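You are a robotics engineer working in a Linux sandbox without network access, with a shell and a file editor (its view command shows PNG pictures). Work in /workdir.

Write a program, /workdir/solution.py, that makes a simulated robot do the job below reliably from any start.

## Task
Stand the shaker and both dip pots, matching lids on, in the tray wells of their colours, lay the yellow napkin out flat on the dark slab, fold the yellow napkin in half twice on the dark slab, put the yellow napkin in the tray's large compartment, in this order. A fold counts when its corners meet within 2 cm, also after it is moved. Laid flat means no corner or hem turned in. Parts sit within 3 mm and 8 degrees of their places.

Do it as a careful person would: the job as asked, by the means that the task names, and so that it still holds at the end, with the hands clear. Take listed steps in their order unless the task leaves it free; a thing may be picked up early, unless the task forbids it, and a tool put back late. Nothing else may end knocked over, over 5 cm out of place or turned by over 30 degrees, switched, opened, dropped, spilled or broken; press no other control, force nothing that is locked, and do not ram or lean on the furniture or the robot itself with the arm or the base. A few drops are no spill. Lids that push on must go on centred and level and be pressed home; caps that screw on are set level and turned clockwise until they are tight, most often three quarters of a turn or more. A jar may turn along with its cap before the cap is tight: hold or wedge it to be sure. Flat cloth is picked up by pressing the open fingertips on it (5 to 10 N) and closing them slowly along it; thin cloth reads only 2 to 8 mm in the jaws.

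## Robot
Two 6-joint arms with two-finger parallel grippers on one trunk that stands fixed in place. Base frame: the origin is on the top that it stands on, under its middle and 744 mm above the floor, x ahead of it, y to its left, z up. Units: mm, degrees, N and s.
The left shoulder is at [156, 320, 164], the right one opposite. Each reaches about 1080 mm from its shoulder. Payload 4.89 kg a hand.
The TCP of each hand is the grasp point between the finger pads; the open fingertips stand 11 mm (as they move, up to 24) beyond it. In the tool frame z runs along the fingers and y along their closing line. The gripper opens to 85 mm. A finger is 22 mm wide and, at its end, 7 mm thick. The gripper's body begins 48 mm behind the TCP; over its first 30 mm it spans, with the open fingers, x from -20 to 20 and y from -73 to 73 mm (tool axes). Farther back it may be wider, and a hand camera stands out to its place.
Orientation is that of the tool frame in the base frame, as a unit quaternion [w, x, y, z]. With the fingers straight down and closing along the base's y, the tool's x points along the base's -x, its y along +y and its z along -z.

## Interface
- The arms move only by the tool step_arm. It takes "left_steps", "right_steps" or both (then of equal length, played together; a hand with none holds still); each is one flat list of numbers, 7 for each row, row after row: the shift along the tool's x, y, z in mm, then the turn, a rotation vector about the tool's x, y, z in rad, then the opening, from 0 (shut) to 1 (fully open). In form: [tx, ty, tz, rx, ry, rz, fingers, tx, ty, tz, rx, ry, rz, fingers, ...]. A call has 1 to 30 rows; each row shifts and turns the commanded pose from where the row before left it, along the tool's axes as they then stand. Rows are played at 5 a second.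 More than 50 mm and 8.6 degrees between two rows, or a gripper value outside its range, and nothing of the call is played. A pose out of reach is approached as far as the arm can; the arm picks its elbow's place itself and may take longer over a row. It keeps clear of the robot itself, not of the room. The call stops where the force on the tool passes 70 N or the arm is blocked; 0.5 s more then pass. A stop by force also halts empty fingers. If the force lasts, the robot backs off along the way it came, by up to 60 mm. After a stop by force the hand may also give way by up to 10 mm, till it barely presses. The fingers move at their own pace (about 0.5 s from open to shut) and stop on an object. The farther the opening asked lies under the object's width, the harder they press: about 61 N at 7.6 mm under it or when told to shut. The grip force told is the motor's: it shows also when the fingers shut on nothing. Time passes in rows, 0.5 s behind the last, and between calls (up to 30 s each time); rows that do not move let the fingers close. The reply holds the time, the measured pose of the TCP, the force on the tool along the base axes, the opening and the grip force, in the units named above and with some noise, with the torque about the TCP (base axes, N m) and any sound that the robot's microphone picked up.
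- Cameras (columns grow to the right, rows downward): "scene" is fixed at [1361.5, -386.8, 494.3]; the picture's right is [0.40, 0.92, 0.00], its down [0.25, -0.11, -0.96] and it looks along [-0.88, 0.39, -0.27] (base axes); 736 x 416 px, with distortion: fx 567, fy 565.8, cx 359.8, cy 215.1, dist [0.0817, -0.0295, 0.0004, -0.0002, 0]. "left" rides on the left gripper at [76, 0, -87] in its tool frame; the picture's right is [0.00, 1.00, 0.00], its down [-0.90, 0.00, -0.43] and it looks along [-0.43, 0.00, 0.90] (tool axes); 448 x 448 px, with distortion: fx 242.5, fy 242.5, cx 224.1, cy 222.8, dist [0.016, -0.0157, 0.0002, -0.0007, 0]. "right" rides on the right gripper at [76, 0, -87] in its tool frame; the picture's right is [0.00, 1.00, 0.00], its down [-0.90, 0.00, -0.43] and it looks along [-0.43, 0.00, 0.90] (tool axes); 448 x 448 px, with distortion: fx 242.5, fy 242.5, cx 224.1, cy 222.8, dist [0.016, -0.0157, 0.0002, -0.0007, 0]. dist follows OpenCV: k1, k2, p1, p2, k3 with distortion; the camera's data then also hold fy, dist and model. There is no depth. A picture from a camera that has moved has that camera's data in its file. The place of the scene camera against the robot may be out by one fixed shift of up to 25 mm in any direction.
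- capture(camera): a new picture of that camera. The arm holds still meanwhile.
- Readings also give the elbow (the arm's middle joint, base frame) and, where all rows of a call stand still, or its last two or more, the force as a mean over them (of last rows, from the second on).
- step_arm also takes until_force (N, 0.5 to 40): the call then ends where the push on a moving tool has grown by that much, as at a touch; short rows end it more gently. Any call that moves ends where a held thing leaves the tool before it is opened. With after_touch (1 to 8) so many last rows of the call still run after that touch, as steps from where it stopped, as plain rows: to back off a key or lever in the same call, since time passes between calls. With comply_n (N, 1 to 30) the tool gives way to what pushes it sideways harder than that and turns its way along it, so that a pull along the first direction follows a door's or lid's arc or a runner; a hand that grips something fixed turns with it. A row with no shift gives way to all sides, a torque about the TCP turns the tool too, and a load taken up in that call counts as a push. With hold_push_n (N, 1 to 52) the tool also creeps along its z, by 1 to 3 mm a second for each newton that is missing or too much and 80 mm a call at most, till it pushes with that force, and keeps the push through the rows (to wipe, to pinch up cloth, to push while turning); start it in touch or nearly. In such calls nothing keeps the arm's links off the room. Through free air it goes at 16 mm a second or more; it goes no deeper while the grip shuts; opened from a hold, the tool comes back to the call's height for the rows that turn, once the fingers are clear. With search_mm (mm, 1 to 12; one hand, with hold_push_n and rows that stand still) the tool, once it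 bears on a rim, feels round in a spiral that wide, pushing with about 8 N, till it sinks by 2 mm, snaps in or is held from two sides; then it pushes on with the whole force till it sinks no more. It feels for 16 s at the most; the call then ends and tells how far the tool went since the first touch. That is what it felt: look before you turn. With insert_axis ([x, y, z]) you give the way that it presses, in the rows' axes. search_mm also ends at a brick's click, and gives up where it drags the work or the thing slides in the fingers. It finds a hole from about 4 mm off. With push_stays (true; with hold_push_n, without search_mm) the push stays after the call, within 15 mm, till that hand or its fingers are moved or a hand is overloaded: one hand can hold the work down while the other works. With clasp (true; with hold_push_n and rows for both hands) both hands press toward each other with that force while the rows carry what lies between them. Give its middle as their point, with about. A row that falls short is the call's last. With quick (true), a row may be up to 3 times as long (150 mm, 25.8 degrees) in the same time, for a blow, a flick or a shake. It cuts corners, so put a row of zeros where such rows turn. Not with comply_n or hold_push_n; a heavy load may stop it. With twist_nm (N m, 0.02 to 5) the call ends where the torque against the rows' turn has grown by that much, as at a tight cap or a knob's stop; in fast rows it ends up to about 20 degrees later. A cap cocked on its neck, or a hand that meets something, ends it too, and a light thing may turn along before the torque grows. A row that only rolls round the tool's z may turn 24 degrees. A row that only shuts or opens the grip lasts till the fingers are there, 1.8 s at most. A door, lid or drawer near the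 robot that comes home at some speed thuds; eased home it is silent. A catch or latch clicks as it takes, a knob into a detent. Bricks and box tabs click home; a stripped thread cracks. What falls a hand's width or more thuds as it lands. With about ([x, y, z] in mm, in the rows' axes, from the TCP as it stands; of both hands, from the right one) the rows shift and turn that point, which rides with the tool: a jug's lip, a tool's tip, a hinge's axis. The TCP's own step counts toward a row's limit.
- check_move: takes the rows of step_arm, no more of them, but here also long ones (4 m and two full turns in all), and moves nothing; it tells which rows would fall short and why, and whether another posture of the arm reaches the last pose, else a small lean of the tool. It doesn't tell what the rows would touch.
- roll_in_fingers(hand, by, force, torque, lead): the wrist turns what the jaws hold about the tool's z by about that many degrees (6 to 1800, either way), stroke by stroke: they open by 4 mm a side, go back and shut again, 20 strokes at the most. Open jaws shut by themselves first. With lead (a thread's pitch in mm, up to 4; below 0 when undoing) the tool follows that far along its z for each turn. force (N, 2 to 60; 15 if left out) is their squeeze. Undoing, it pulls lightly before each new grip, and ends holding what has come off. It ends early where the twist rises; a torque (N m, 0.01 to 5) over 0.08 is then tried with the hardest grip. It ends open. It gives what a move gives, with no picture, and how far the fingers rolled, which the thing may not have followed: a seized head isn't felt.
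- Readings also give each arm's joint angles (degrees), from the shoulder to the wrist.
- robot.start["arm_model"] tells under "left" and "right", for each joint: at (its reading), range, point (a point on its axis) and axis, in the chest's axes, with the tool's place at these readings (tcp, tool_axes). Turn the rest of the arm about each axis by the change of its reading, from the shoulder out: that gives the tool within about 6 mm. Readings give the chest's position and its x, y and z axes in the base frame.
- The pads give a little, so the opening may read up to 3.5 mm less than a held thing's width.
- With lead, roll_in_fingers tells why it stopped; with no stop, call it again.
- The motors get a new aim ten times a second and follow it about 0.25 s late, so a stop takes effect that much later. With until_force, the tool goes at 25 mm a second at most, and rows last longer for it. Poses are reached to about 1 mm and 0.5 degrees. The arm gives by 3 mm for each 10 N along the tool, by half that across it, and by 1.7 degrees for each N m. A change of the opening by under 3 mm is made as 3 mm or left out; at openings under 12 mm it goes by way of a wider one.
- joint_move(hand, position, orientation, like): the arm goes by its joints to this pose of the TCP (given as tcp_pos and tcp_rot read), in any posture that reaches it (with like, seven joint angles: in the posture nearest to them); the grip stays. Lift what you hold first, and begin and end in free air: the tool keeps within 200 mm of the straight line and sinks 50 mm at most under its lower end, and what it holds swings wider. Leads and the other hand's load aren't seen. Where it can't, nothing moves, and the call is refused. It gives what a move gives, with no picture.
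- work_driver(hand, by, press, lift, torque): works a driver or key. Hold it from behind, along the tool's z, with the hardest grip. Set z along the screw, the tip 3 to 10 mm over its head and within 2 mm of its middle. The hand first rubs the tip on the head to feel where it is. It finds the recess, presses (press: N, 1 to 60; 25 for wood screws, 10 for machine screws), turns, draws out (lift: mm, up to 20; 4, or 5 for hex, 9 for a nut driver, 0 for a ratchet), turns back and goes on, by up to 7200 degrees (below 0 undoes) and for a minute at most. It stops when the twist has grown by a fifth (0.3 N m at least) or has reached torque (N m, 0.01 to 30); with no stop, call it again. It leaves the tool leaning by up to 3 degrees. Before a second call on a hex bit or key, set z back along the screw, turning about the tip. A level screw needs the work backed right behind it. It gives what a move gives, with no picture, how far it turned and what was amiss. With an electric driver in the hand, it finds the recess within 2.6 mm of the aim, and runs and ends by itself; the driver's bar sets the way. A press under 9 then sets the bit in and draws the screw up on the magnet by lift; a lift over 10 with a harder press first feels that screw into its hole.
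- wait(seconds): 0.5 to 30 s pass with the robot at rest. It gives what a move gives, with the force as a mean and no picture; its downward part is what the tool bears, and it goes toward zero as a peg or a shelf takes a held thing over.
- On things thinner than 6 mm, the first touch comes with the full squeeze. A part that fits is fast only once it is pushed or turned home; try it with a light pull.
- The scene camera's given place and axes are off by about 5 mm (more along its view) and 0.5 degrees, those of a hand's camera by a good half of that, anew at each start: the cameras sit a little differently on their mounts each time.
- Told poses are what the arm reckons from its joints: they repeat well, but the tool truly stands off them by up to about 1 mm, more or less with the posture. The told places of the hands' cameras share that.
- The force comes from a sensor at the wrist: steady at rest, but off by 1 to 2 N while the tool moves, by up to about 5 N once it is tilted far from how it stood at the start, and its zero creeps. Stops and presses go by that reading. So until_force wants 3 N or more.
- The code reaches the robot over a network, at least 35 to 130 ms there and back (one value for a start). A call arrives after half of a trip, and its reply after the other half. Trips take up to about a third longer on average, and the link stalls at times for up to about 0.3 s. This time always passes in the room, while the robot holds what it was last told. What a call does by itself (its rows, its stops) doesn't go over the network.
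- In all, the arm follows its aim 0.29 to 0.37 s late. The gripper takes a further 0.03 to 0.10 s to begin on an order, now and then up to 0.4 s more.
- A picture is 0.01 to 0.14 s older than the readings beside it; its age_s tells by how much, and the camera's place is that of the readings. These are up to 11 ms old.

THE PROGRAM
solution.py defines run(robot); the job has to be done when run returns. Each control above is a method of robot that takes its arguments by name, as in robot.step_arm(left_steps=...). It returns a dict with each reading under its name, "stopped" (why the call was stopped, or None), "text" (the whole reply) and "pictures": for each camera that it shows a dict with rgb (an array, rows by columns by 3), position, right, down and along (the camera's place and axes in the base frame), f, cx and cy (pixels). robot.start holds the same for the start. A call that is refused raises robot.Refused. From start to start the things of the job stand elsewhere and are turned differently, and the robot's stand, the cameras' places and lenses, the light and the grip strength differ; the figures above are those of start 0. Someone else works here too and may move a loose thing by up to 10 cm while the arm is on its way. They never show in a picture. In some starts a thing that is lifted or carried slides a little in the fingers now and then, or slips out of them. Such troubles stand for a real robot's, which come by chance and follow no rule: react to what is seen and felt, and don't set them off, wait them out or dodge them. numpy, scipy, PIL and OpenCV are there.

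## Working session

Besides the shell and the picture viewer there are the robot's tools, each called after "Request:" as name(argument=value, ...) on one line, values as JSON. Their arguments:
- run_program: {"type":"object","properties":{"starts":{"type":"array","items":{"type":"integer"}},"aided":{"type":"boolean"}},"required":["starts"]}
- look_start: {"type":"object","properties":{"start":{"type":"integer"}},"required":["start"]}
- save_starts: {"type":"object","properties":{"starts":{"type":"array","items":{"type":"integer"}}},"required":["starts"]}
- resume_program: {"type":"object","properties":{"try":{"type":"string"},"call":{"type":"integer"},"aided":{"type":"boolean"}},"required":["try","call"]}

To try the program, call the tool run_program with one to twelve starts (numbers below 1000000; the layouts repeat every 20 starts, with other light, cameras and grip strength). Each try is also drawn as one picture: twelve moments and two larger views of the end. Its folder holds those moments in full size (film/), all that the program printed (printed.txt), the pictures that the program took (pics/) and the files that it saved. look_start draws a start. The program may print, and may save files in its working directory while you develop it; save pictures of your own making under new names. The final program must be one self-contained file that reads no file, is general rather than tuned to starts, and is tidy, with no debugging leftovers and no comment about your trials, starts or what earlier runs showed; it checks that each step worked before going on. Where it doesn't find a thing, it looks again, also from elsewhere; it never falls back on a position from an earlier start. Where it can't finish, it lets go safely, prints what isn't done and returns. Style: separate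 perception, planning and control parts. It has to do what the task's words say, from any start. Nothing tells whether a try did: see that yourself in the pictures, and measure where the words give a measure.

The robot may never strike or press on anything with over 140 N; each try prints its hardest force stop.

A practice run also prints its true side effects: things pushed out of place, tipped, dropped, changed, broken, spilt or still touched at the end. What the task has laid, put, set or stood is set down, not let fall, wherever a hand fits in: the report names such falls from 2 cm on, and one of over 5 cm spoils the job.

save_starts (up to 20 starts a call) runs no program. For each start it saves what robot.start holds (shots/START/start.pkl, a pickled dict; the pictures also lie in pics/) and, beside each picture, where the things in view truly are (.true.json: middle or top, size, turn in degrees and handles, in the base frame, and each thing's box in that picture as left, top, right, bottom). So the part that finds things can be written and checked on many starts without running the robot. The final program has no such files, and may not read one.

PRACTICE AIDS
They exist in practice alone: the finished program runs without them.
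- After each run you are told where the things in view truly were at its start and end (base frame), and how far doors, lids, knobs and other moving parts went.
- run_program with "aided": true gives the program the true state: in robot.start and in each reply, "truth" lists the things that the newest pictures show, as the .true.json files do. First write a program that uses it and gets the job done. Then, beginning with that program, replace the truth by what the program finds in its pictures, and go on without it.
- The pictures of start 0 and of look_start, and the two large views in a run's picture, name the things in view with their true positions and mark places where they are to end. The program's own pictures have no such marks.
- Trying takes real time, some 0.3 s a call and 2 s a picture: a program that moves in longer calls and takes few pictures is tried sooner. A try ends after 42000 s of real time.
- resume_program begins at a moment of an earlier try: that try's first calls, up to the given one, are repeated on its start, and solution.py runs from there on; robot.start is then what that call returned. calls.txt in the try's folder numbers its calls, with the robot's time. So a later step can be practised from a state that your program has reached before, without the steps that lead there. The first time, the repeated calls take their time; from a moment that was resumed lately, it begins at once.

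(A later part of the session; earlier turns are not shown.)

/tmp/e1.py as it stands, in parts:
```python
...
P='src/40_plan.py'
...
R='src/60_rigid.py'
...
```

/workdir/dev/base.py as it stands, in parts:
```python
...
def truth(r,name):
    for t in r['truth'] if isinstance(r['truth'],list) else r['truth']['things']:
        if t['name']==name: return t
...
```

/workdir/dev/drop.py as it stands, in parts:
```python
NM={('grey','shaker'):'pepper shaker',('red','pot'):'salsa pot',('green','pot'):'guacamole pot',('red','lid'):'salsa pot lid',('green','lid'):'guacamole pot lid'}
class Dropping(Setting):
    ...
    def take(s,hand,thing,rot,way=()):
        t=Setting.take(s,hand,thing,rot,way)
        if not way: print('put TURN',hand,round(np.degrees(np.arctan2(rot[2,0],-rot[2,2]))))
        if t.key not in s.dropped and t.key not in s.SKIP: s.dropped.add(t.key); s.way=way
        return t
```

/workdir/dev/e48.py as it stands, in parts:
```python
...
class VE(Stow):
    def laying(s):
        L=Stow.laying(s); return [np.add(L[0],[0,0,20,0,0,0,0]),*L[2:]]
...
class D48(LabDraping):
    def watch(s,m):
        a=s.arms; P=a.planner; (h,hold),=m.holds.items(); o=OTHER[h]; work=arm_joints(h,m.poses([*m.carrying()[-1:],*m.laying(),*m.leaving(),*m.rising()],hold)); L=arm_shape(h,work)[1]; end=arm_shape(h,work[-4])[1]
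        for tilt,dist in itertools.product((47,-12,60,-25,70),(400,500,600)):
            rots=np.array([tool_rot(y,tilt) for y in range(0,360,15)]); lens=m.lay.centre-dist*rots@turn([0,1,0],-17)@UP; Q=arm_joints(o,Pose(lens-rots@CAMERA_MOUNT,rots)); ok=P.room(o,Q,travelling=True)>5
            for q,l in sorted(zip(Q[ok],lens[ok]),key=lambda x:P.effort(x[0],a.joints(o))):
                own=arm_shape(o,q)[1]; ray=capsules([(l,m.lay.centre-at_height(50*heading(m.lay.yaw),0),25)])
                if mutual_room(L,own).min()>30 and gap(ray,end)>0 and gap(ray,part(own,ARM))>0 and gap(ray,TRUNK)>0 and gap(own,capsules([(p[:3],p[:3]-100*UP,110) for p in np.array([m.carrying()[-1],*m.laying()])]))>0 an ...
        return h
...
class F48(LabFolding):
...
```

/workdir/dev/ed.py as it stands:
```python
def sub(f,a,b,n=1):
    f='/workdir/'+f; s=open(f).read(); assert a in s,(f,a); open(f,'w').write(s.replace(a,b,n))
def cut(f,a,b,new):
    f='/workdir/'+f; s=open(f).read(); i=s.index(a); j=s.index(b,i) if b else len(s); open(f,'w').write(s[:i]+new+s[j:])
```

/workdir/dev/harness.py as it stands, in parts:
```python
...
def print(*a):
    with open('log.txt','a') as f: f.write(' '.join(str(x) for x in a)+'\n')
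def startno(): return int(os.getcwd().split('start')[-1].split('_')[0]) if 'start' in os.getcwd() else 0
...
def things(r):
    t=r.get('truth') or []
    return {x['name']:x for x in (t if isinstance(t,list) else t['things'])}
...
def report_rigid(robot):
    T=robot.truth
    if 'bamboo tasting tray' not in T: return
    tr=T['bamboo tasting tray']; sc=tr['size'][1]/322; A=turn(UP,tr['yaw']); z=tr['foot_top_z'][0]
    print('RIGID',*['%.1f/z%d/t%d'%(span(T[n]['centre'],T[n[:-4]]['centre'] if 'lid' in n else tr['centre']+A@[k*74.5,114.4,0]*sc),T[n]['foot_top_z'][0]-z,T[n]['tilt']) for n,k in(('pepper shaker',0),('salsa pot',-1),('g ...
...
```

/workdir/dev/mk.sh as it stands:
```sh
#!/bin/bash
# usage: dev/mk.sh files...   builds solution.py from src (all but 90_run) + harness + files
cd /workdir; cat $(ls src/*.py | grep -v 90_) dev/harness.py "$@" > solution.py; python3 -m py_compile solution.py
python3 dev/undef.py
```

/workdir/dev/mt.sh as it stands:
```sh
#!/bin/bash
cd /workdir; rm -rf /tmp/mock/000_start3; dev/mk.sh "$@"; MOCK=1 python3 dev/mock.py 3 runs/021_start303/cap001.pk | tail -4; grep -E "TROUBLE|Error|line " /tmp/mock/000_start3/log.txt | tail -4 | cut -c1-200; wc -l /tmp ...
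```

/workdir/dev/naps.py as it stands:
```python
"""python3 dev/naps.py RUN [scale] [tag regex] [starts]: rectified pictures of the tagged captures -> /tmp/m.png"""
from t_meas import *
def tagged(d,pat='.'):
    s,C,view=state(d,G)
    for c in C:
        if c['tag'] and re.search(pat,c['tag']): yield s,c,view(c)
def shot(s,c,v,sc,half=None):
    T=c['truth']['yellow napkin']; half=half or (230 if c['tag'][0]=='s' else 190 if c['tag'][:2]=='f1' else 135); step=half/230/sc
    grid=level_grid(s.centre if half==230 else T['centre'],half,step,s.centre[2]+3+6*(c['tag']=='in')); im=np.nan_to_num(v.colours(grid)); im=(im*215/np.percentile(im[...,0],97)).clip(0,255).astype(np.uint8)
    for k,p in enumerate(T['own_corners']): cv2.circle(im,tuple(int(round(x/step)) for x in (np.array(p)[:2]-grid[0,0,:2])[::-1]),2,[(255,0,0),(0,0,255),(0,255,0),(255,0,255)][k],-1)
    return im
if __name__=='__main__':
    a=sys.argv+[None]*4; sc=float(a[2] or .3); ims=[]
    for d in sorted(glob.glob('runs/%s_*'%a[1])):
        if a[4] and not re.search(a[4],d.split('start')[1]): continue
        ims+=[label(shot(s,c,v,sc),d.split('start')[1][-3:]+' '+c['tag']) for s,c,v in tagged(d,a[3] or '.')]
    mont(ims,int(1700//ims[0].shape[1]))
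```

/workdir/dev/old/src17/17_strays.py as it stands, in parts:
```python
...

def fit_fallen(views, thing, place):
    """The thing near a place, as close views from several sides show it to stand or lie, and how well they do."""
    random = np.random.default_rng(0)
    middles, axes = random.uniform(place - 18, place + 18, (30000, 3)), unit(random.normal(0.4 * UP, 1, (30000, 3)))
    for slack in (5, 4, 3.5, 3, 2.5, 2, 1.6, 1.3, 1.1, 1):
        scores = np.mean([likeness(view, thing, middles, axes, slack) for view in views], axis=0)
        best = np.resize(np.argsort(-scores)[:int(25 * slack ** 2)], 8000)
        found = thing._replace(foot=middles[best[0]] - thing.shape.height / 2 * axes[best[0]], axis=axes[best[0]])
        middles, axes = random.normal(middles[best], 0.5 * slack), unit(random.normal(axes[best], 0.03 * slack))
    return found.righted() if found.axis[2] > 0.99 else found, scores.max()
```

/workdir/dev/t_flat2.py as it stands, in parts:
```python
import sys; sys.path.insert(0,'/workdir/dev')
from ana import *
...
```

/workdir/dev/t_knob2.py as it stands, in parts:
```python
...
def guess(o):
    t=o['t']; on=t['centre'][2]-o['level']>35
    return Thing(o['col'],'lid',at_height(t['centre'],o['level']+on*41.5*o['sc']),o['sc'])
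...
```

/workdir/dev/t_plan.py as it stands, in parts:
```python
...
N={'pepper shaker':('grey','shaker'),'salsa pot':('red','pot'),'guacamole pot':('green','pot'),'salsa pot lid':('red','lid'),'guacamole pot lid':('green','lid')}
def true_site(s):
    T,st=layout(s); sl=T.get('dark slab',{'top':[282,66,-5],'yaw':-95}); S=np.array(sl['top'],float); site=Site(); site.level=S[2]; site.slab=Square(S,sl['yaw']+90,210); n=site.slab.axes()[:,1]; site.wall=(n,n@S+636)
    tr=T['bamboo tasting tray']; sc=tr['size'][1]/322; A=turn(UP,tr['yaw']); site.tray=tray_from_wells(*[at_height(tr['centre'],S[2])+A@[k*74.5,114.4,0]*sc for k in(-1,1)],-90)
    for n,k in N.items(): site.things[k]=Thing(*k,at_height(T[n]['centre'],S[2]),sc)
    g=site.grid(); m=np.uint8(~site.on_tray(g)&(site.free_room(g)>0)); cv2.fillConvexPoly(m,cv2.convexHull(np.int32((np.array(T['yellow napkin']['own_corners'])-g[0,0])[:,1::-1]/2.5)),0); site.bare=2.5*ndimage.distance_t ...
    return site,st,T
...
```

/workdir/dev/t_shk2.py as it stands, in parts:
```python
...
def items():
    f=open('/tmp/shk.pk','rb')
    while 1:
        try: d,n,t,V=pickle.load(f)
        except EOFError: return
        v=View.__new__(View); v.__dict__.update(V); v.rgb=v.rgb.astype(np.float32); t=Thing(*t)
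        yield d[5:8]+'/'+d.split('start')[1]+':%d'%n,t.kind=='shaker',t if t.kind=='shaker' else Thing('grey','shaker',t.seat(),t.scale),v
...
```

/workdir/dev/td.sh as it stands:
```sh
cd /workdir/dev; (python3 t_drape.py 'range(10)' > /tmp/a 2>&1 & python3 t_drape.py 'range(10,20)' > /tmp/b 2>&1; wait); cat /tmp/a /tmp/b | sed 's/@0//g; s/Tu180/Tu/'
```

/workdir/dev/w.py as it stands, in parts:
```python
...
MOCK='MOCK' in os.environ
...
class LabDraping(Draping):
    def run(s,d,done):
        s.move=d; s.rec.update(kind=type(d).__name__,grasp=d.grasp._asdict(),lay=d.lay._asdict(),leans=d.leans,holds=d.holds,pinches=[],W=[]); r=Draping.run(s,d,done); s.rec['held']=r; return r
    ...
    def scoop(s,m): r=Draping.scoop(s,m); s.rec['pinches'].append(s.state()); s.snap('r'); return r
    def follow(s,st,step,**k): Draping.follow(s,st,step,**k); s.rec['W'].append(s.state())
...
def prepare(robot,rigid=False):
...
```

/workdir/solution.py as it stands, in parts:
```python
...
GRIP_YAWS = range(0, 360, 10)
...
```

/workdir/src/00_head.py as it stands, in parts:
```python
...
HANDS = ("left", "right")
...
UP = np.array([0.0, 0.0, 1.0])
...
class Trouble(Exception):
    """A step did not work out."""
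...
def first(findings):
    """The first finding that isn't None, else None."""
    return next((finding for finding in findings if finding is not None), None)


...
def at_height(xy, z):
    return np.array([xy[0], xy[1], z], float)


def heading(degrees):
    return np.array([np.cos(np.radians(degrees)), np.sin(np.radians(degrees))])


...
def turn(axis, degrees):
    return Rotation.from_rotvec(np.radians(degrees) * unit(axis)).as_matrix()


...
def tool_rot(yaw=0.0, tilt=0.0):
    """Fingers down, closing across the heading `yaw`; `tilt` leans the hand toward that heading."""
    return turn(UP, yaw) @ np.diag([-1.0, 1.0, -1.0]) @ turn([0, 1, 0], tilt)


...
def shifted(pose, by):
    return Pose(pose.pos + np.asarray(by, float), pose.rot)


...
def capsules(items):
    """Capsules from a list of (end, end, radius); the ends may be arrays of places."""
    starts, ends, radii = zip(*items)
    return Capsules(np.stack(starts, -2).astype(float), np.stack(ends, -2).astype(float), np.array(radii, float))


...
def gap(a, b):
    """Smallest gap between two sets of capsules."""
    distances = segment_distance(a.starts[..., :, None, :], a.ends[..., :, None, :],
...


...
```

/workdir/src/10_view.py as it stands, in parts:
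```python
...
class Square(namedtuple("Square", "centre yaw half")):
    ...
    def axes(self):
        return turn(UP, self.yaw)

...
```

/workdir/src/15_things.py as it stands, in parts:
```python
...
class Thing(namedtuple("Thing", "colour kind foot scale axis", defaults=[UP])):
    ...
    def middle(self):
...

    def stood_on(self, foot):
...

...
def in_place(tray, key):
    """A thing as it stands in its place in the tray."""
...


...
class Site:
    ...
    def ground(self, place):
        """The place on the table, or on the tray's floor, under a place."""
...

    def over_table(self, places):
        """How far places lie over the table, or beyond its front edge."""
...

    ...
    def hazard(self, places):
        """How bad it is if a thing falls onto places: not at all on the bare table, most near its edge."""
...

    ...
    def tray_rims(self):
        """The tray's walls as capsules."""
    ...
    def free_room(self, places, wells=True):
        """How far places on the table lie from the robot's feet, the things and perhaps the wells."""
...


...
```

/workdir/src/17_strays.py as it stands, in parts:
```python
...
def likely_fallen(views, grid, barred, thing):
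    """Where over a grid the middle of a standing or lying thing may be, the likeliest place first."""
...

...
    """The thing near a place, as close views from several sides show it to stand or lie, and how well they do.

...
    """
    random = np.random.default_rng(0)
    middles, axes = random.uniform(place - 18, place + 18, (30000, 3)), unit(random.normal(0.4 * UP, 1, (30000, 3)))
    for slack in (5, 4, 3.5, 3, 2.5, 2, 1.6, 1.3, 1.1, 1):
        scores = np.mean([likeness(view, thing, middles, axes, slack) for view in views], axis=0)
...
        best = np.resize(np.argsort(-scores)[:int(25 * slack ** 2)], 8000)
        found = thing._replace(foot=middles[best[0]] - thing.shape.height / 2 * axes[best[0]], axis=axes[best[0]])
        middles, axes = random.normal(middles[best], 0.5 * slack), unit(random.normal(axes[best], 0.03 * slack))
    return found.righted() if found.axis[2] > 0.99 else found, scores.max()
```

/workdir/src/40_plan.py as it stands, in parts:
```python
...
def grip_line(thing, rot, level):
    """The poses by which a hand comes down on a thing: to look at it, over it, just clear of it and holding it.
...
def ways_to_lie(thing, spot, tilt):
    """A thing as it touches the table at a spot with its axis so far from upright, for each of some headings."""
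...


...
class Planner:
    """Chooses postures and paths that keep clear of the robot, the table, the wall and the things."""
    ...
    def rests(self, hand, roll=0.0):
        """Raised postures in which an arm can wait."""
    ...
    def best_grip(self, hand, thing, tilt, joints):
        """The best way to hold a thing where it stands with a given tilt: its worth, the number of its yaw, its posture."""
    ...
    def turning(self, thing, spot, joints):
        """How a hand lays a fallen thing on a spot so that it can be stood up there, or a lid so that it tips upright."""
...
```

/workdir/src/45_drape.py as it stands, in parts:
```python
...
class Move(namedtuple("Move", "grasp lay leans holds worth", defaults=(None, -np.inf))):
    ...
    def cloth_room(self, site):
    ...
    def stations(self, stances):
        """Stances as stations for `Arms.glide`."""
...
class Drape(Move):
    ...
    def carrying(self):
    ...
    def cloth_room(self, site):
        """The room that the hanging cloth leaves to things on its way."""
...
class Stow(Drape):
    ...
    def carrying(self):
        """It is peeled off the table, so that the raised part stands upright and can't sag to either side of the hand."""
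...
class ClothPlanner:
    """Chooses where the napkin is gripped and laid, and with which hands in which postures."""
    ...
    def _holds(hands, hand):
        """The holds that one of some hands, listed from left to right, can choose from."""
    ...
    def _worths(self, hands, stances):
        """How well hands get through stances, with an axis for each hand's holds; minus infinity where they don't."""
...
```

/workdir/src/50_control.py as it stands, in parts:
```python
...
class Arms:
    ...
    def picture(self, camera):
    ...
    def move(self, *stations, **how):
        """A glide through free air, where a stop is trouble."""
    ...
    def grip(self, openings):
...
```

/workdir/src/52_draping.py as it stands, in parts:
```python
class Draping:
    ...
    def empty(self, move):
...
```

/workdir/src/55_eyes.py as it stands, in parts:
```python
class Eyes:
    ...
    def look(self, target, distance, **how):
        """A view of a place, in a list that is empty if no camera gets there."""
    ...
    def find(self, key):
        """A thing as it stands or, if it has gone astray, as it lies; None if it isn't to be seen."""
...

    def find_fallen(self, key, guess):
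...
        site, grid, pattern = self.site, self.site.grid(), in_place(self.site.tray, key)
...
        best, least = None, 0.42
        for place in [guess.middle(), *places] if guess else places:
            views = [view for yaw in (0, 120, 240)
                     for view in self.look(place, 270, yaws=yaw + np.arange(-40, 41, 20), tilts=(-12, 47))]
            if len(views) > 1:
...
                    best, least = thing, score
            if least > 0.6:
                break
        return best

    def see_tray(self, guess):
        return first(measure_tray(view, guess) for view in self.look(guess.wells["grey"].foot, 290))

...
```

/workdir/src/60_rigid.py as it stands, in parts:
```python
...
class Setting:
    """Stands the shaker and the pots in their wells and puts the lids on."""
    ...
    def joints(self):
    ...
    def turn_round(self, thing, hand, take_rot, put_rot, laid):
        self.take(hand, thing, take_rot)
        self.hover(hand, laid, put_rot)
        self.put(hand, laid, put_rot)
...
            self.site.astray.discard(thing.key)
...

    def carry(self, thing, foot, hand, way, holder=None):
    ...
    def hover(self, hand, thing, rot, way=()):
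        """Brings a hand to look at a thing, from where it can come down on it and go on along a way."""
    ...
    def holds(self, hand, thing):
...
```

```bash
cd /workdir; cat > /tmp/e.py <<'EOF'
import sys; sys.path.insert(0,'/workdir/dev')
from ed import *
f='src/60_rigid.py'
sub(f,'''        del self.site.things[thing.key]
        self.site.things[thing.key] = self.eyes.find(thing.key, [laid]) or laid
''','''        found = self.eyes.find_fallen(thing.key, laid) or laid
        if found.axis[2] > 0.99:
            found = found.stood_on(self.site.ground(found.foot))
            self.site.astray.discard(thing.key)
        self.site.things[thing.key] = found
''')
f='src/55_eyes.py'
cut(f,'    def find_fallen(','    def see_tray','''    def find_fallen(self, key, guess):
        """A thing in whatever way it lies, sought first where it is guessed and last in its place; None if it isn't to be seen."""
        site, grid, pattern = self.site, self.site.grid(), in_place(self.site.tray, key)
        places = [*likely_fallen(self.overviews, grid, site.free_room(grid, wells=False) < 0, pattern), pattern.middle()]
        best, least = None, 0.42
        for place in [guess.middle(), *places] if guess else places:
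            views = [view for yaw in (0, 120, 240)
                     for view in self.look(place, 270, yaws=yaw + np.arange(-40, 41, 20), tilts=(-12, 47))]
            if len(views) > 1:
                room = min(site.free_room(place, wells=False), 0)
                thing, score = fit_fallen(views, pattern, place, on_top=room < -12)
                if score > least and site.free_room(thing.middle(), wells=False) > room - 12:
                    best, least = thing, score
            if least > 0.6:
                break
        return best

''')
f='src/17_strays.py'
sub(f,'''def fit_fallen(views, thing, place):
    """The thing near a place, as close views from several sides show it to stand or lie, and how well they do."""
''','''def fit_fallen(views, thing, place, on_top=False):
    """The thing near a place, as close views from several sides show it to stand or lie, and how well they do.

    On top of another thing it can only be about upright; a pot's mouth would pass for a lid on its head.
    """
''')
sub(f,'''for view in views], axis=0)
        best = np.resize''','''for view in views], axis=0)
        scores[on_top & (axes[:, 2] < 0.75)] = 0
        best = np.resize''')
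EOF
python3 /tmp/e.py; cat dev/harness.py | head -70; cat dev/m_rigid.py
```

```text
# ---------------- dev harness ----------------
import os, pickle, time, traceback, builtins
def print(*a):
    with open('log.txt','a') as f: f.write(' '.join(str(x) for x in a)+'\n')
def startno(): return int(os.getcwd().split('start')[-1].split('_')[0]) if 'start' in os.getcwd() else 0
def runno(): return int(os.path.basename(os.getcwd()).split('_')[0])
def things(r):
    t=r.get('truth') or []
    return {x['name']:x for x in (t if isinstance(t,list) else t['things'])}
class Proxy:
    def __init__(s,r):
        s._r=r; s.start=r.start; s.Refused=r.Refused; s.n=0; s.truth=things(r.start); s.npic=0; s.last=r.start
    def __getattr__(s,name):
        f=getattr(s._r,name)
        def call(**kw):
            r=f(**kw); s.n+=1
            if name=='check_move':
                if 'every row' not in r['text']: print('   check',r['text'][:200])
                return r
            s.truth.update(things(r)); s.fresh=things(r)
            if name=='capture':
                s.npic+=1
                pickle.dump({'pic':r['pictures'][kw['camera']],'truth':things(r),'cam':kw['camera'],'read':{k:v for k,v in s.last.items() if k not in('pictures','truth','text')}},open('cap%03d.pk'%s.npic,'wb'))
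                print('  #%d cap%03d %s'%(s.n,s.npic,kw['camera']))
            else:
                s.last=r
                hs=[h for h in HANDS if h+'_steps' in kw] or HANDS
                print('  #%d t%.1f'%(s.n,r['time']),name[:4],*['%s %s F%s w%.1f g%.0f'%(h[0].upper(),r[h+'_tcp_pos'],r[h+'_ft_force'],r[h+'_width'],r[h+'_grip_force'])+(' m%.1f'%r[h+'_mean force'][2] if name=='wait' and h+'_mean force' in r else '') for h in hs],(r['stopped'] or '')[:110], r.get('sound') or '')
            return r
        return call
def save(n,im): cv2.imwrite(n+'.png',im[...,::-1])
def run(robot):
    t0=time.time()
    try: main(Proxy(robot))
    except Exception:
        print(traceback.format_exc()); builtins.print('EXC',traceback.format_exc()[-300:])
    print('real',round(time.time()-t0))
def report_rigid(robot):
    T=robot.truth
    if 'bamboo tasting tray' not in T: return
    tr=T['bamboo tasting tray']; sc=tr['size'][1]/322; A=turn(UP,tr['yaw']); z=tr['foot_top_z'][0]
    print('RIGID',*['%.1f/z%d/t%d'%(span(T[n]['centre'],T[n[:-4]]['centre'] if 'lid' in n else tr['centre']+A@[k*74.5,114.4,0]*sc),T[n]['foot_top_z'][0]-z,T[n]['tilt']) for n,k in(('pepper shaker',0),('salsa pot',-1),('guacamole pot',1),('salsa pot lid',-1),('guacamole pot lid',1)) if n in T])
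def start_eyes(robot):
    eyes=Eyes(Arms(robot,Planner(Site()))); eyes.find_bearings(); pickle.dump((tuple(eyes.site.slab),eyes.mounts,eyes.whites),open('eyes.pk','wb')); return eyes
def nap_truth(robot):
    t=robot.truth['yellow napkin']; C=np.array(t['own_corners']); D=sorted(int(np.linalg.norm(C[i]-C[j])) for i in range(4) for j in range(i))
    return t,C,D
def note(robot,tag,nap):
    t,C,D=nap_truth(robot); Q=nap.corners(); print('tag',robot.npic,tag)
    print('>',tag,'open',t['lies_open'],'top',round(t['top_z']-C[:,2].min()),'D',[d for d in D if d<100] or D[:4],'vis',[int(span(a,b)) for a,b in zip(Q,np.roll(Q,1,0))],[int(-nap.depth(q)) for q in Q],round(nap.area**.5))
    return t,C,D
def main(robot):
    global measure_thing, bare_spots
    eyes=prepare(robot); site=eyes.site; T=robot.truth
    for h in HANDS: print('pics',len(list(eyes._slab_pictures(h,site.slab))))
    for n,k in {'pepper shaker':('grey','shaker'),'salsa pot':('red','pot'),'guacamole pot':('green','pot'),'salsa pot lid':('red','lid'),'guacamole pot lid':('green','lid')}.items(): site.things[k]=Thing(*k,at_height(T[n]['centre'],site.level),site.tray.scale)
    eyes.take_stock=lambda:None; Setting.holds=lambda *a:True; bare_spots=lambda v,s:[s.slab.centre+s.slab.axes()@[120,-120,0]]
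    def measure_thing(v,t): print('ob',round(np.degrees(np.arccos(unit(v.origin-t.circle())[2])))); return t
    low=Setting.lower; Setting.lower=lambda s,*a:low(s,*a)*0+5
    print('left',Dropping(eyes).run())
```

```bash
cd /workdir; sed -n 1,25p dev/t_drape.py | cut -c1-260; ls shots | head -30 | tr '\n' ' '
```

```text
from t_plan import *
def fin(site):
    site.brink=233.
    for k in N.values(): site.things[k]=in_place(site.tray,k)
def f(d,site):
    if not d: return '-'
    return '%d%s%s'%(round(wrap(d.lay.yaw-site.slab.yaw)),{30:'~~',40:'~'}.get(abs(d.grasp.lean),''),''.join('' if not h.tilt and len(d.holds)>1 else k[0]+str(abs(h.tilt)//15) for k,h in d.holds.items()))+('' if d.leans==d.LEANS[0] else '^%d'%d.LEANS.index(d.l
H=lambda y:at_height(heading(y),0)
def rect(c,yaw,d,w):
    C=[c[:2]+turn(UP,yaw)[:2,:2]@[a*d/2,b*w/2] for a,b in((1,-1),(1,1),(-1,1),(-1,-1),(1,-1))]
    return Napkin(np.vstack([np.linspace(p,q,int(span(p,q)),endpoint=False) for p,q in zip(C,C[1:])]))
class E: pass
def kite(T):
    import json
    r=json.loads(open('/workdir/runs/033_start1200/rec.jsonl').readline()); O=np.array(r['outline']); O=np.stack([O,(O+np.roll(O,-1,0))/2],1).reshape(-1,2); A=np.array(r['C1'])[:,:2]; B=np.array(T['yellow napkin']['own_corners'])[:,:2]
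    return Napkin((O-A[1])@turn(UP,bearing(B[3]-B[1])-bearing(A[3]-A[1]))[:2,:2].T+B[1])
if __name__=='__main__':
  for s in eval(sys.argv[1]):
    site,st,T=true_site(s); fin(site); e=E(); e.arms=None; e.site=site; e.planner=Planner(site); F=Folding(e); sl=site.slab; t0=time.time(); o=[]
    nap=kite(T)
    for i in range(11):
        t1=time.time(); m=first(F.moves(nap)); o+=[type(m).__name__[:2]+(f(m,site).replace('-180','180') if not isinstance(m,Slide) else '')+('' if not m or isinstance(m,(Stow,Turnover)) else '@%d'%round((m.lay.centre-sl.centre)@sl.axes()[:,1]))+('(%ds)'%(time
        if not m or isinstance(m,Stow): break
        F.note(m); F.stage+=type(m) not in(Slide,Spread)
        if isinstance(m,Slide) and not F.stage and not m.grasp.half: nap=Napkin(nap.outline+m.lay.centre[:2]-nap.centre); continue
0 1 10 11 12 13 14 15 16 17 18 19 2 3 4 5 6 7 8 9 
```

```bash
cd /workdir/dev; cat > t_flip.py <<'EOF'
from t_plan import *
for s in eval(sys.argv[1]):
    site,st,T=true_site(s); site.brink=233.; P=Planner(site); rng=np.random.default_rng(s); key=('green','lid'); src=site.things[key].foot; o=[]
    for k in N.values(): site.things[k]=in_place(site.tray,k)
    goal=site.things.pop(key); J={h:P.rests(h)[0] for h in HANDS}; sl=site.slab; spots=[sl.centre+sl.axes()@[a,b,0] for a,b in((130,-130),(-130,130))]
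    while len(o)<5:
        p=site.ground(src+rng.random()*(goal.foot-src)+rng.normal(0,60,3)); site.things.pop(key,None)
        if site.free_room(p)<25 or gap(capsules([(p+8*UP,p+8*UP,20)]),site.tray_rims())<0 or site.over_table(p)>10: continue
        th=ways_to_lie(goal,p,(140,140,140,140,178)[len(o)])[0]; R=turn(UP,rng.uniform(0,360)); th=th._replace(foot=p+R@(th.foot-p),axis=R@th.axis); site.things[key]=th; t0=time.time()
        t=first(P.turning(th,sp,J) for sp in spots)
        o.append('-' if not t else '%s%d>%d'%(t.hand[0],round(np.degrees(np.arctan2(t.take_rot[2,0],-t.take_rot[2,2]))),round(np.degrees(np.arccos(t.laid.axis[2])))))
        o[-1]+='(%ds)'%(time.time()-t0)
    print(s,*o,flush=True)
EOF
(timeout 500 python3 t_flip.py 'range(10)' > /tmp/a 2>&1 & timeout 500 python3 t_flip.py 'range(10,20)' > /tmp/b 2>&1; wait); cat /tmp/a /tmp/b | cut -c1-200
```

```text
0 r-90>46(0s) l-102>138(0s) l-102>138(1s) l-90>46(0s) l-140>138(1s)
1 r-102>138(1s) l-90>46(0s) r-115>138(0s) r-90>46(0s) l-140>138(1s)
2 l-115>138(0s) l-90>46(0s) r102>46(0s) l-90>46(0s) l-140>138(1s)
3 l-90>46(0s) l-90>46(0s) r-90>46(0s) l-90>46(0s) l-140>138(0s)
4 l-90>46(0s) l-90>46(0s) l-115>138(1s) r-90>46(0s) l-140>138(1s)
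5 l-90>46(0s) r-90>46(0s) r-90>46(0s) l-90>46(0s) l-140>138(1s)
6 r-102>138(1s) r-90>46(0s) r-90>46(0s) l-90>46(0s) l-140>138(0s)
7 r-90>46(0s) l-115>138(1s) l-90>46(0s) l-115>138(0s) r-140>138(0s)
8 l-90>46(0s) l-102>138(1s) l-90>46(0s) l-90>46(0s) l-140>138(1s)
9 l-90>46(0s) l-90>46(0s) l-90>46(0s) r102>46(0s) l-140>138(1s)
10 r102>46(0s) l-90>46(0s) l-90>46(0s) l-90>46(0s) l-140>138(1s)
11 l-90>46(0s) l-90>46(0s) r-90>46(0s) r102>46(0s) l-140>138(1s)
12 r-90>46(0s) r-90>46(0s) l-90>46(0s) l-90>46(0s) l-140>138(1s)
13 r-90>46(0s) l-90>46(0s) l-90>46(0s) l-90>46(0s) l-140>138(1s)
14 l-102>138(1s) r-90>46(0s) r-90>46(0s) r-90>46(0s) l-140>138(1s)
15 l-90>46(0s) r-90>46(0s) l-90>46(0s) l-90>46(0s) l-140>138(1s)
16 l-90>46(0s) r102>46(0s) r-140>138(0s) l-90>46(0s) l-140>138(1s)
17 l-115>138(1s) l-90>46(0s) l-90>46(0s) l-90>46(0s) l-140>138(1s)
18 l-90>46(0s) l-90>46(0s) l-90>46(0s) l102>138(1s) l-140>138(1s)
19 l-90>46(0s) r102>46(0s) l-90>46(0s) l-90>46(0s) l-140>138(1s)
```

```bash
cd /workdir; cat dev/an26.py | cut -c1-420; python3 dev/an26.py 031 032 033 034 035 037 039 040 041 | cut -c1-130
```

```text
import sys,glob,json
exec(''.join(open(f).read() for f in sorted(glob.glob('/workdir/src/*.py'))))
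for run in sys.argv[1:]:
  for d in sorted(glob.glob('/workdir/runs/%s_*'%run)):
    try: R=[json.loads(l) for l in open(d+'/rec.jsonl')]
    except FileNotFoundError: continue
    o=[]
    for a,b in zip(R,R[1:]):
        if b.get('kind') in('Stow','TightStow') and b.get('held') and not b['var'].get('crease'):
            Q=np.array(b['Q']); S=np.linalg.norm(Q-np.roll(Q,1,0),axis=1); F=turn(UP,b['slab'][1]); c=(np.array(b['Cr'])-b['Pr'][0])@F; tray=span(b['lay']['centre'],b['comp'][0])<20
            (h,hold),=b['holds'].items(); mx=lambda C:max(np.linalg.norm(np.subtract(p,q)) for p in C for q in C)
            o.append('%s%s %3d in%2d fl%2d..%2d w%.1f g%2d t%3d r%4d D%d>%d'%('sT'[int(tray)],'+-'[b['grasp']['lean']<0],S.min(),abs(c[:,1].mean()),np.hypot(c[:,0],c[:,2]).min(),np.hypot(c[:,0],c[:,2]).max(),*b['pinches'][-1][0][2:],hold[2]*np.sign(hold[1]*c[:,1].mean()*b['grasp']['lean']),wrap(b['lay']['yaw']-b['grasp']['yaw'])*np.sign(c[:,1].mean()),mx(b['Cr']),mx(b['C1'])))
    if o: print(d[-4:],' | '.join(o))
t781 T+ 153 in24 fl15..21 w3.1 g15 t  0 r -78 D6>9
t827 T+  97 in80 fl 4..25 w2.4 g97 t 15 r   5 D27>138
t892 T+ 159 in73 fl11..24 w3.3 g41 t  0 r -55 D21>17
t939 T+ 161 in46 fl12..24 w3.3 g58 t  0 r -76 D21>19
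t950 T- 156 in67 fl16..18 w2.8 g52 t-15 r  78 D15>12
1022 T- 101 in30 fl 6..14 w3.2 g29 t  0 r-100 D13>27
1146 T-  70 in19 fl 4..15 w2.2 g40 t-15 r -96 D32>262
1163 T+  87 in30 fl 7..20 w3.1 g36 t  0 r   6 D22>21
t960 T+ 156 in21 fl13..18 w3.0 g30 t-15 r  27 D15>15
1283 T+ 152 in84 fl24..31 w2.8 g38 t 15 r   6 D26>10
1437 T+ 151 in76 fl 9..21 w2.9 g31 t  0 r -19 D16>13
1488 T- 150 in76 fl21..25 w2.8 g87 t  0 r  76 D12>22
1505 T+ 151 in78 fl14..25 w2.7 g63 t  0 r  -4 D16>82
1532 T+ 119 in53 fl21..102 w2.4 g90 t-30 r  34 D143>186
1547 T+ 148 in78 fl14..28 w2.8 g71 t 15 r   5 D25>101
1582 T+ 150 in83 fl15..25 w3.2 g26 t 15 r -78 D14>104
1629 T+ 153 in82 fl21..27 w2.7 g62 t 15 r -95 D15>105
1824 s-  90 in41 fl15..23 w3.2 g30 t  0 r-180 D15>16
1846 s+ 155 in47 fl12..20 w2.4 g74 t  0 r   0 D16>12 | s-  86 in38 fl10..19 w2.7 g73 t-15 r-180 D17>12
1870 s- 161 in41 fl16..26 w3.2 g10 t  0 r 179 D17>22 | s+ 159 in47 fl 4..19 w3.2 g30 t  0 r   0 D18>20 | s- 156 in37 fl 2..19 w3.2
1893 s+ 156 in44 fl13..21 w2.9 g52 t  0 r   0 D9>11 | s- 155 in44 fl10..18 w2.9 g51 t  0 r-179 D10>12 | s+ 110 in38 fl13..24 w2.9 
1917 s- 158 in43 fl 6..21 w2.8 g55 t  0 r-180 D18>16 | s+ 156 in36 fl 5..17 w2.8 g56 t  0 r   0 D13>14 | s- 161 in31 fl 9..18 w3.2
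1920 s+ 156 in44 fl19..24 w3.2 g17 t-15 r   0 D16>10 | s- 162 in49 fl14..20 w3.2 g26 t  0 r 180 D19>18 | s+ 156 in40 fl 9..18 w3.2
1948 s+ 157 in53 fl10..16 w2.9 g66 t  0 r   0 D11>10 | s- 152 in52 fl11..20 w2.9 g66 t  0 r-180 D11>12 | s+ 160 in40 fl12..20 w2.9
1974 s- 157 in53 fl12..21 w2.8 g57 t  0 r-180 D20>13 | s+ 159 in60 fl10..15 w3.2 g23 t 15 r   0 D8>10 | s- 160 in44 fl11..19 w2.8 
1996 s-  79 in50 fl12..16 w2.9 g88 t  0 r 180 D11>8
2039 s+ 157 in50 fl18..25 w2.9 g47 t  0 r   0 D18>12 | s- 158 in47 fl17..26 w3.1 g31 t  0 r 180 D19>18 | s+ 159 in43 fl12..20 w3.1
2047 s- 155 in53 fl15..24 w2.9 g48 t  0 r 180 D24>14 | s+ 156 in49 fl10..22 w2.9 g48 t  0 r   0 D19>13 | s-  73 in40 fl14..21 w3.2
2062 s-  66 in52 fl 6..18 w3.1 g22 t  0 r-180 D21>15
2085 s+ 159 in51 fl14..24 w2.7 g49 t  0 r   0 D16>36 | s- 153 in44 fl11..21 w3.2 g49 t  0 r-179 D33>36 | s+ 125 in35 fl10..28 w3.6
2112 s+ 154 in47 fl 8..17 w2.9 g56 t-15 r   0 D18>7 | s- 157 in51 fl14..20 w2.9 g56 t  0 r-180 D19>6 | s+ 158 in45 fl12..17 w2.9 g
2135 s- 158 in54 fl12..24 w3.2 g20 t  0 r 180 D18>21 | s+ 160 in51 fl 3..21 w3.2 g29 t  0 r   0 D22>23 | s- 152 in44 fl 0..20 w3.2
2158 s-  94 in49 fl 7..20 w3.2 g28 t  0 r 180 D21>20
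2640 T+ 124 in47 fl13..24 w3.2 g42 t  0 r  28 D23>13
2642 T+ 131 in43 fl15..19 w2.9 g73 t  0 r -79 D15>13
2645 T+ 154 in46 fl11..20 w2.9 g50 t  0 r   4 D11>9
2648 T+ 150 in43 fl 7..14 w3.1 g24 t  0 r -13 D11>14
2652 T+ 141 in45 fl12..21 w2.4 g90 t  0 r 124 D16>9
2656 T+ 150 in49 fl15..19 w2.9 g61 t 15 r  -4 D13>11
2661 T+ 106 in45 fl14..19 w2.7 g65 t  0 r -78 D14>28
2667 T+ 153 in42 fl 5..24 w3.1 g36 t-30 r-174 D22>16
2670 T+ 117 in36 fl10..16 w2.8 g63 t-30 r 101 D15>13
2674 T+ 147 in42 fl 4..23 w2.9 g38 t 15 r -29 D31>26
2679 T+ 146 in44 fl12..21 w2.7 g74 t  0 r-102 D18>7
2706 T+ 153 in52 fl11..20 w3.2 g20 t 15 r -83 D16>10
2710 T+ 111 in37 fl 8..13 w2.8 g80 t-30 r 101 D10>12
2713 T+ 156 in35 fl20..22 w3.1 g41 t-15 r -82 D7>9
2715 T+ 157 in48 fl10..27 w2.8 g64 t 30 r-162 D21>13
2718 T+ 152 in49 fl 5..22 w2.4 g92 t 15 r -82 D26>13
2724 T+ 148 in44 fl18..23 w2.4 g94 t  0 r -21 D17>10
2729 T+ 152 in51 fl17..24 w2.8 g66 t 15 r -95 D21>9
2731 T+ 156 in38 fl13..19 w2.8 g60 t  0 r  -1 D23>22
2734 T+ 122 in52 fl 9..16 w2.9 g58 t 15 r -29 D9>7
2737 T+ 133 in42 fl13..21 w2.8 g64 t  0 r  19 D13>11
```

```bash
cd /workdir; cat dev/naps2.py | cut -c1-300; python3 dev/naps2.py 040 1.0 '^in' 0:1; python3 -c "
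import cv2; print(cv2.imread('/tmp/m.png').shape)"
```

```text
"""python3 dev/naps2.py RUN scale tagregex a:b [startregex]"""
import itertools
from naps import *
a=sys.argv+[None]; sc=float(a[2]); ims=[]; lo,hi=map(int,a[4].split(':'))
for d in sorted(glob.glob('runs/%s_*'%a[1])):
    if a[5] and not re.search(a[5],d.split('start')[1]): continue
    ims+=[label(shot(s,c,v,sc),d.split('start')[1][-3:]+' '+c['tag']+' %d'%(100*c['truth']['yellow napkin']['lies_open'])) for s,c,v in itertools.islice(tagged(d,a[3]),lo,hi)]
mont(ims,int(1700//ims[0].shape[1]))
(1844, 1383, 3)
```

```bash
cd /workdir; cat dev/naps.py | cut -c1-300; cat dev/wp.py | cut -c1-300
```

```text
"""python3 dev/naps.py RUN [scale] [tag regex] [starts]: rectified pictures of the tagged captures -> /tmp/m.png"""
from t_meas import *
def tagged(d,pat='.'):
    s,C,view=state(d,G)
    for c in C:
        if c['tag'] and re.search(pat,c['tag']): yield s,c,view(c)
def shot(s,c,v,sc,half=None):
    T=c['truth']['yellow napkin']; half=half or (230 if c['tag'][0]=='s' else 190 if c['tag'][:2]=='f1' else 135); step=half/230/sc
    grid=level_grid(s.centre if half==230 else T['centre'],half,step,s.centre[2]+3+6*(c['tag']=='in')); im=np.nan_to_num(v.colours(grid)); im=(im*215/np.percentile(im[...,0],97)).clip(0,255).astype(np.uint8)
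    for k,p in enumerate(T['own_corners']): cv2.circle(im,tuple(int(round(x/step)) for x in (np.array(p)[:2]-grid[0,0,:2])[::-1]),2,[(255,0,0),(0,0,255),(0,255,0),(255,0,255)][k],-1)
    return im
if __name__=='__main__':
    a=sys.argv+[None]*4; sc=float(a[2] or .3); ims=[]
    for d in sorted(glob.glob('runs/%s_*'%a[1])):
        if a[4] and not re.search(a[4],d.split('start')[1]): continue
        ims+=[label(shot(s,c,v,sc),d.split('start')[1][-3:]+' '+c['tag']) for s,c,v in tagged(d,a[3] or '.')]
    mont(ims,int(1700//ims[0].shape[1]))
"""python3 dev/wp.py RUN tagregex startregex cols [size]: raw wrist pictures"""
import sys,glob,re,pickle,cv2,numpy as np
a=sys.argv; ims=[]; sz=int(a[5]) if len(a)>5 else 300
for d in sorted(glob.glob('runs/%s_*'%a[1])):
    if not re.search(a[3],d.split('start')[1]): continue
    for l in open(d+'/log.txt'):
        w=l.split()
        if w and w[0]=='tag' and re.search(a[2],w[2]):
            im=cv2.resize(np.asarray(pickle.load(open(d+'/cap%03d.pk'%int(w[1]),'rb'))['pic']['rgb'])[...,::-1],(sz,sz),interpolation=cv2.INTER_AREA)
            ims.append(cv2.putText(im,d[-3:]+' '+' '.join(w[2:]),(2,13),0,.45,(255,255,0)))
n=int(a[4]); ims+=[ims[0]*0]*(-len(ims)%n); cv2.imwrite('/tmp/m.png',np.vstack([np.hstack(ims[i:i+n]) for i in range(0,len(ims),n)]))
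```

```bash
cd /workdir; python3 dev/naps2.py 040 .6 '^in' 0:1 '2640|2642|2652|2661|2670'; cp /tmp/m.png /tmp/m1.png; python3 dev/naps2.py 041 .6 '^in' 0:1 '2710|2734|2737|2706|2731'; python3 -c "
import cv2,numpy as np
a,b=cv2.imread('/tmp/m1.png'),cv2.imread('/tmp/m.png'); cv2.imwrite('/tmp/m.png',np.vstack([a,b])[:,:5*277])"
```

```text
(no output)
```

View /tmp/m.png

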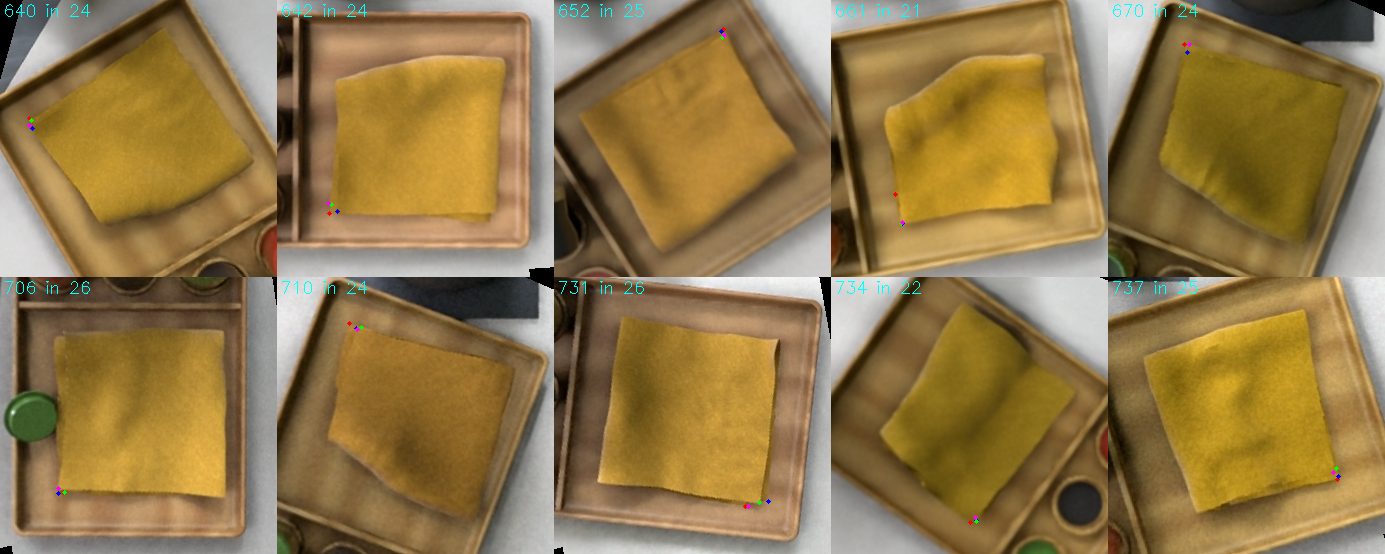

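```bash
cd /workdir; cat > dev/e49.py <<'EOF'
class KnobLid(Thing): overturned=False
class Flipping(Dropping):
    SKIP=Setting.ORDER; TRIES=8; FLIP=(); OVER=()
    def bring(s,key):
        a=s.arms; site=s.site; P=s.planner
        if key in s.FLIP and key not in s.dropped and key in site.things and key not in site.astray:
            th=site.things[key]; s.dropped.add(key); goal=in_place(site.tray,key).foot
            for _ in range(60):
                p=site.ground(th.foot+s.rng.uniform(.3,1)*(goal-th.foot)+s.rng.normal(0,50,3))
                if site.free_room(p)<40 or site.over_table(p)>10 or site.hazard(p[None])[0]>4.1: continue
                for laid,tilt,h in itertools.product([ways_to_lie(KnobLid(*th),p+14*UP,100)[i] for i in s.rng.permutation(8)[:3]],(55,-55,-45),HANDS):
                    W,Y,_=zip(*(P.best_grip(h,t,tilt,a.joints(h)) for t in(th,laid)))
                    if np.isfinite(sum(W)):
                        r0,r1=(tool_rot(GRIP_YAWS[y],tilt) for y in Y); Setting.take(s,h,th,r0); s.hover(h,laid,r1); look,over,near,hold=grip_line(laid,r1,site.level)
                        a.move({h:over},{h:near},{h:hold}); a.grip({h:70}); a.move({h:near},{h:over}); raise Trouble('flipped')
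        return Dropping.bring(s,key)
    def put(s,h,th,rot,holder=None):
        a=s.arms
        if holder and th.key in s.OVER and th.key not in s.dropped:
            s.dropped.add(th.key); near=grip_line(th,rot,s.site.level)[2]; a.move({h:shifted(near,at_height(s.rng.uniform(6,22)*heading(s.rng.uniform(0,360)),-4))}); a.grip({h:40}); raise Trouble('let fall on pot')
        return Dropping.put(s,h,th,rot,holder)
    def turn_round(s,th,h,r0,r1,laid):
        Dropping.turn_round(s,th,h,r0,r1,laid); f=s.site.things[th.key]; t=s.arms.robot.truth[NM[th.key]]
        print('put laid',round(np.degrees(np.arccos(laid.axis[2]))),'true',t['tilt'],'found',round(float(np.linalg.norm(f.middle()-t['centre'])),1),round(np.degrees(np.arccos(f.axis[2]))))
class Sl(Stow):
    BRUSH,DIP,DRAG=80,24,10; PHI=0; MORE=0; SIGN=1
    def over_end(s,ahead,up,opening=0.,lean=0.):
        st=Stow.over_end(s,ahead,up,opening,lean)
        if ahead<0: st[:2]=s.lay.end[:2]+ahead*heading(s.lay.yaw+s.SIGN*s.PHI)
        return st
class VA(Sl): pass
class VB(Sl): PHI,MORE,BRUSH=20,20,60
class VC(Sl): PHI,MORE,BRUSH=35,35,50
class VD(Sl): PHI,MORE=35,0
class VE(Sl): PHI,MORE,BRUSH=50,20,60
class D49(D48):
    def carry(s,m):
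        if not isinstance(m,Stow): return LabDraping.carry(s,m)
        if not s.scoop(m): return False
        Sl.SIGN=np.sign((m.lay.end-m.lay.centre)[:2]@heading(m.lay.yaw+90)); site=s.arms.planner.site
        V=[v(m.grasp._replace(hang=m.grasp.hang+v.MORE),*m[1:]) for v in(VA,VB,VC,VD,VE)]; CP=ClothPlanner(s.arms.planner); (h,hold),=m.holds.items(); j=CP._holds((h,),h).index(hold)
        V=[v for v in V if v.PHI==0 or v.cloth_room(site)>-15 and np.isfinite(CP._worths((h,),tuple(map(tuple,np.round(v.laying(),1))))[j])]
        a=s.arms; s.follow(m.stations(m.carrying()),30); cam=s.watch(m); k=startno(); out=[]; order=[V[(i+k)%len(V)] for i in (0,1,2,3,4,0,2,4,1,3,0,3,1,4,2,0,4,3,2,1)[:4*len(V)]]
        for i,v in enumerate(order):
            hang=v.grasp.hang
            if i: s.follow(v.stations([v.over_end(-24,25,lean=v.leans[0]),v.over_end(-.95*hang,hang,lean=v.leans[0]),v.over_end(-hang,hang+100,lean=v.leans[0])]),30)
            lay=v.stations(v.laying()); s.follow(v.stations(v.carrying()[-1:]),30); s.follow(lay[:1]*4+lay,v.PACE); a.picture(cam)
            t=a.robot.truth['yellow napkin']; n=type(v).__name__[1]; print('tag',a.robot.npic,'lab',n,t['lies_open']); out.append('%s%d'%(n,100*t['lies_open']+.5))
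            with open('lab.jsonl','a') as f: f.write(json.dumps(dict(t,v=n,lay=m.lay._asdict(),sign=Sl.SIGN),default=lambda a:np.round(a,1).tolist())+'\n')
            if s.empty(m): break
        print('LAB',cam in m.holds,ClothPlanner.CORNER_INSET,*out); return True
def main(robot):
    eyes=prepare(robot); k=startno()//20%12; ClothPlanner.CORNER_INSET=(44.,44.,60.)[k//4]
    if not MOCK:
        del eyes.THINGS; R,G=('red','lid'),('green','lid'); Flipping.FLIP,Flipping.OVER=([R],[G]) if k%2 else ([G],[R])
        print('left',Flipping(eyes).run()); report_rigid(robot)
    F=F48(eyes,D49)
    try: print('left',F.run())
    except Stop: pass
EOF
dev/mt.sh dev/w.py dev/drop.py dev/e48.py dev/e49.py; grep -E "LAB|Trouble" /tmp/mock/000_start3/log.txt | cut -c1-200
```

```text
ROOM -11 left 582.5 [490. 319. 280.] [ -4.  -9. 108.  99.  90. -13.]
ROOM -15 left 583.3 [490. 319. 268.] [ -4.  -9. 110. 101.  90. -13.]
ROOM -22 left 583.9 [490. 319. 234.] [ -4.  -7. 114. 106.  90. -13.]
mock done 3 597
10 /tmp/mock/000_start3/rec.jsonl
LAB False 44.0 D44 E44 A44 B44 C44 D44 A44 C44 E44 B44 D44 B44 E44 C44 A44 D44 C44 B44 A44 E44
```

```bash
cd /workdir; bash dev/td.sh | cut -c1-150
```

```text
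0 Sp90r2 Sl(30s) Fl90l2^1@40 Sl@40 Tur2l1^4 Sl@-52(10s) Tu180r0 Sl@-66 St-27l0 53s
1 Sp-80l1r2@-28 Sl@-28 Fl5l2 Sl Tul2^1 Sl@-91(8s) Tu180r1l1 Sl@-106(9s) St-78l1^2 31s
2 Sp90r2 Sl Fl85l2r1@-28 Sl@-28 Tul1^2 Sl@-94(10s) Tu180r1l1^1 Sl@-109 Ti-79l0^1 30s
3 Sp90r1l1 Sl(8s) Fl0l2@-28 Sl@-28 Tul1 Sl@-120 Tu180l2 Sl@-109 St83l0^1 24s
4 Sp90r1l1 Sl Fl85l2r1@-28 Sl@-28 Tul1^1 Sl@-119(8s) Tu180l2 Sl@-109 St-22l0^2 24s
5 Sp110r1l1 Sl(10s) Fl-85^2@28 Sl@28 Tu^2 Sl@-88(8s) Tu180l2^1 Sl@-103 St175l1^3 30s
6 Sp90r1l2 Sl Fl-85^1 Sl Tul1^2 Sl@-92(8s) Tu180r1l1^1 Sl@-106 St-84l0 20s
7 Sp90l2r1 Sl Fl90^1 Sl Tur2 Sl@117(8s) Tu180r2 Sl@106 St175~r2^3 23s
8 Sl Sp90r1l1 Sl Fl5l2@-28 Sl@-28 Tur1l2 Sl@-119(8s) Tu180r1l1 Sl@-109 St-104l0 24s
9 Sp90r1l1 Sl Fl90l2r1 Sl Tul1^1 Sl@-91 Tu180l2 Sl@-81 St-96l1^2 22s
10 Sp90r1l1 Sl Fl85l2r1 Sl Tul1 Sl@-91(8s) Tu180l2^1 Sl@-106 St79~l2^1 21s
11 Sp90r2 Sl Fl0l2@-28 Sl@-28 Tul1^1 Sl@-119(8s) Tu180l2 Sl@-109 St-1l0^2 19s
12 Sp90l2 Sl Fl-85l1^1@-28 Sl@-28 Tul2^1 Sl@-119(8s) Tu180r1l1^2 Sl@-109 St34l1^2 24s
13 Sp90r2 Sl Fl0l2@-28 Sl@-28 Tur1l1 Sl@-120 Tu180r1l2 Sl@-109 St82l0^1 21s
14 Sp90r1l1 Sl Fl-90^1@28 Sl@28 Tul1^1 Sl@-63 Tu180r1l1^1 Sl@-78 St151r0^3 23s
15 Sp100l2 Sl Fl-85l1r2 Sl Tur1 Sl@92 Tu180r2 Sl@106 St-162l2^3 22s
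16 Sp90r1l1^2 Sl Fl-5l1r1@-28 Sl@-3 Tur2^2 Sl@88(10s) Tu180r1l1^4 Sl@103 St94r1^1 28s
17 Sp90r2 Sl Fl-85 Sl@-25 Tul2 Sl@-117(8s) Tu180r1l1^1 Sl@-106 St20l0^2 26s
18 Sp90r1l1 Sl(8s) Fl85l1^1 Sl Tul1 Sl@-92 Tu180l2^1 Sl@-81 St97l0^1 23s
19 Sp90r2 Sl Fl90l1@-28 Sl@-28 Tur1^1 Sl@64 Tu180r1l1^3 Sl@78 St103l0^1 22s
```

```bash
cd /workdir; python3 - <<'EOF'
import sys; sys.path.insert(0,'dev')
from ed import *
sub('dev/e49.py',"cam=s.watch(m);","cam=s.watch(type('All',(type(m),),dict(laying=lambda _:[st for v in V[::-1] for st in(v.carrying()[-1],*v.laying())]))(*m));")
EOF
dev/mk.sh dev/w.py dev/drop.py dev/e48.py dev/e49.py; rm -rf /tmp/mock/000_start3;  MOCK=1 python3 dev/mock.py 3 runs/021_start303/cap001.pk | awk '{print $1,$2,$3,$4}' | tail -30 | tr '\n' ';'; grep -E "LAB|Trouble|Error" /tmp/mock/000_start3/log.txt | cut -c1-200; python3 -c "
print([2880+20*k+l for k,l in enumerate((1,3,4,6,8,9,10,11,12,13,17,18))])"
```

```text
mock done 3 598;LAB False 44.0 D44 E44 A44 B44 C44 D44 A44 C44 E44 B44 D44 B44 E44 C44 A44 D44 C44 B44 A44 E44
[2881, 2903, 2924, 2946, 2968, 2989, 3010, 3031, 3052, 3073, 3097, 3118]
```

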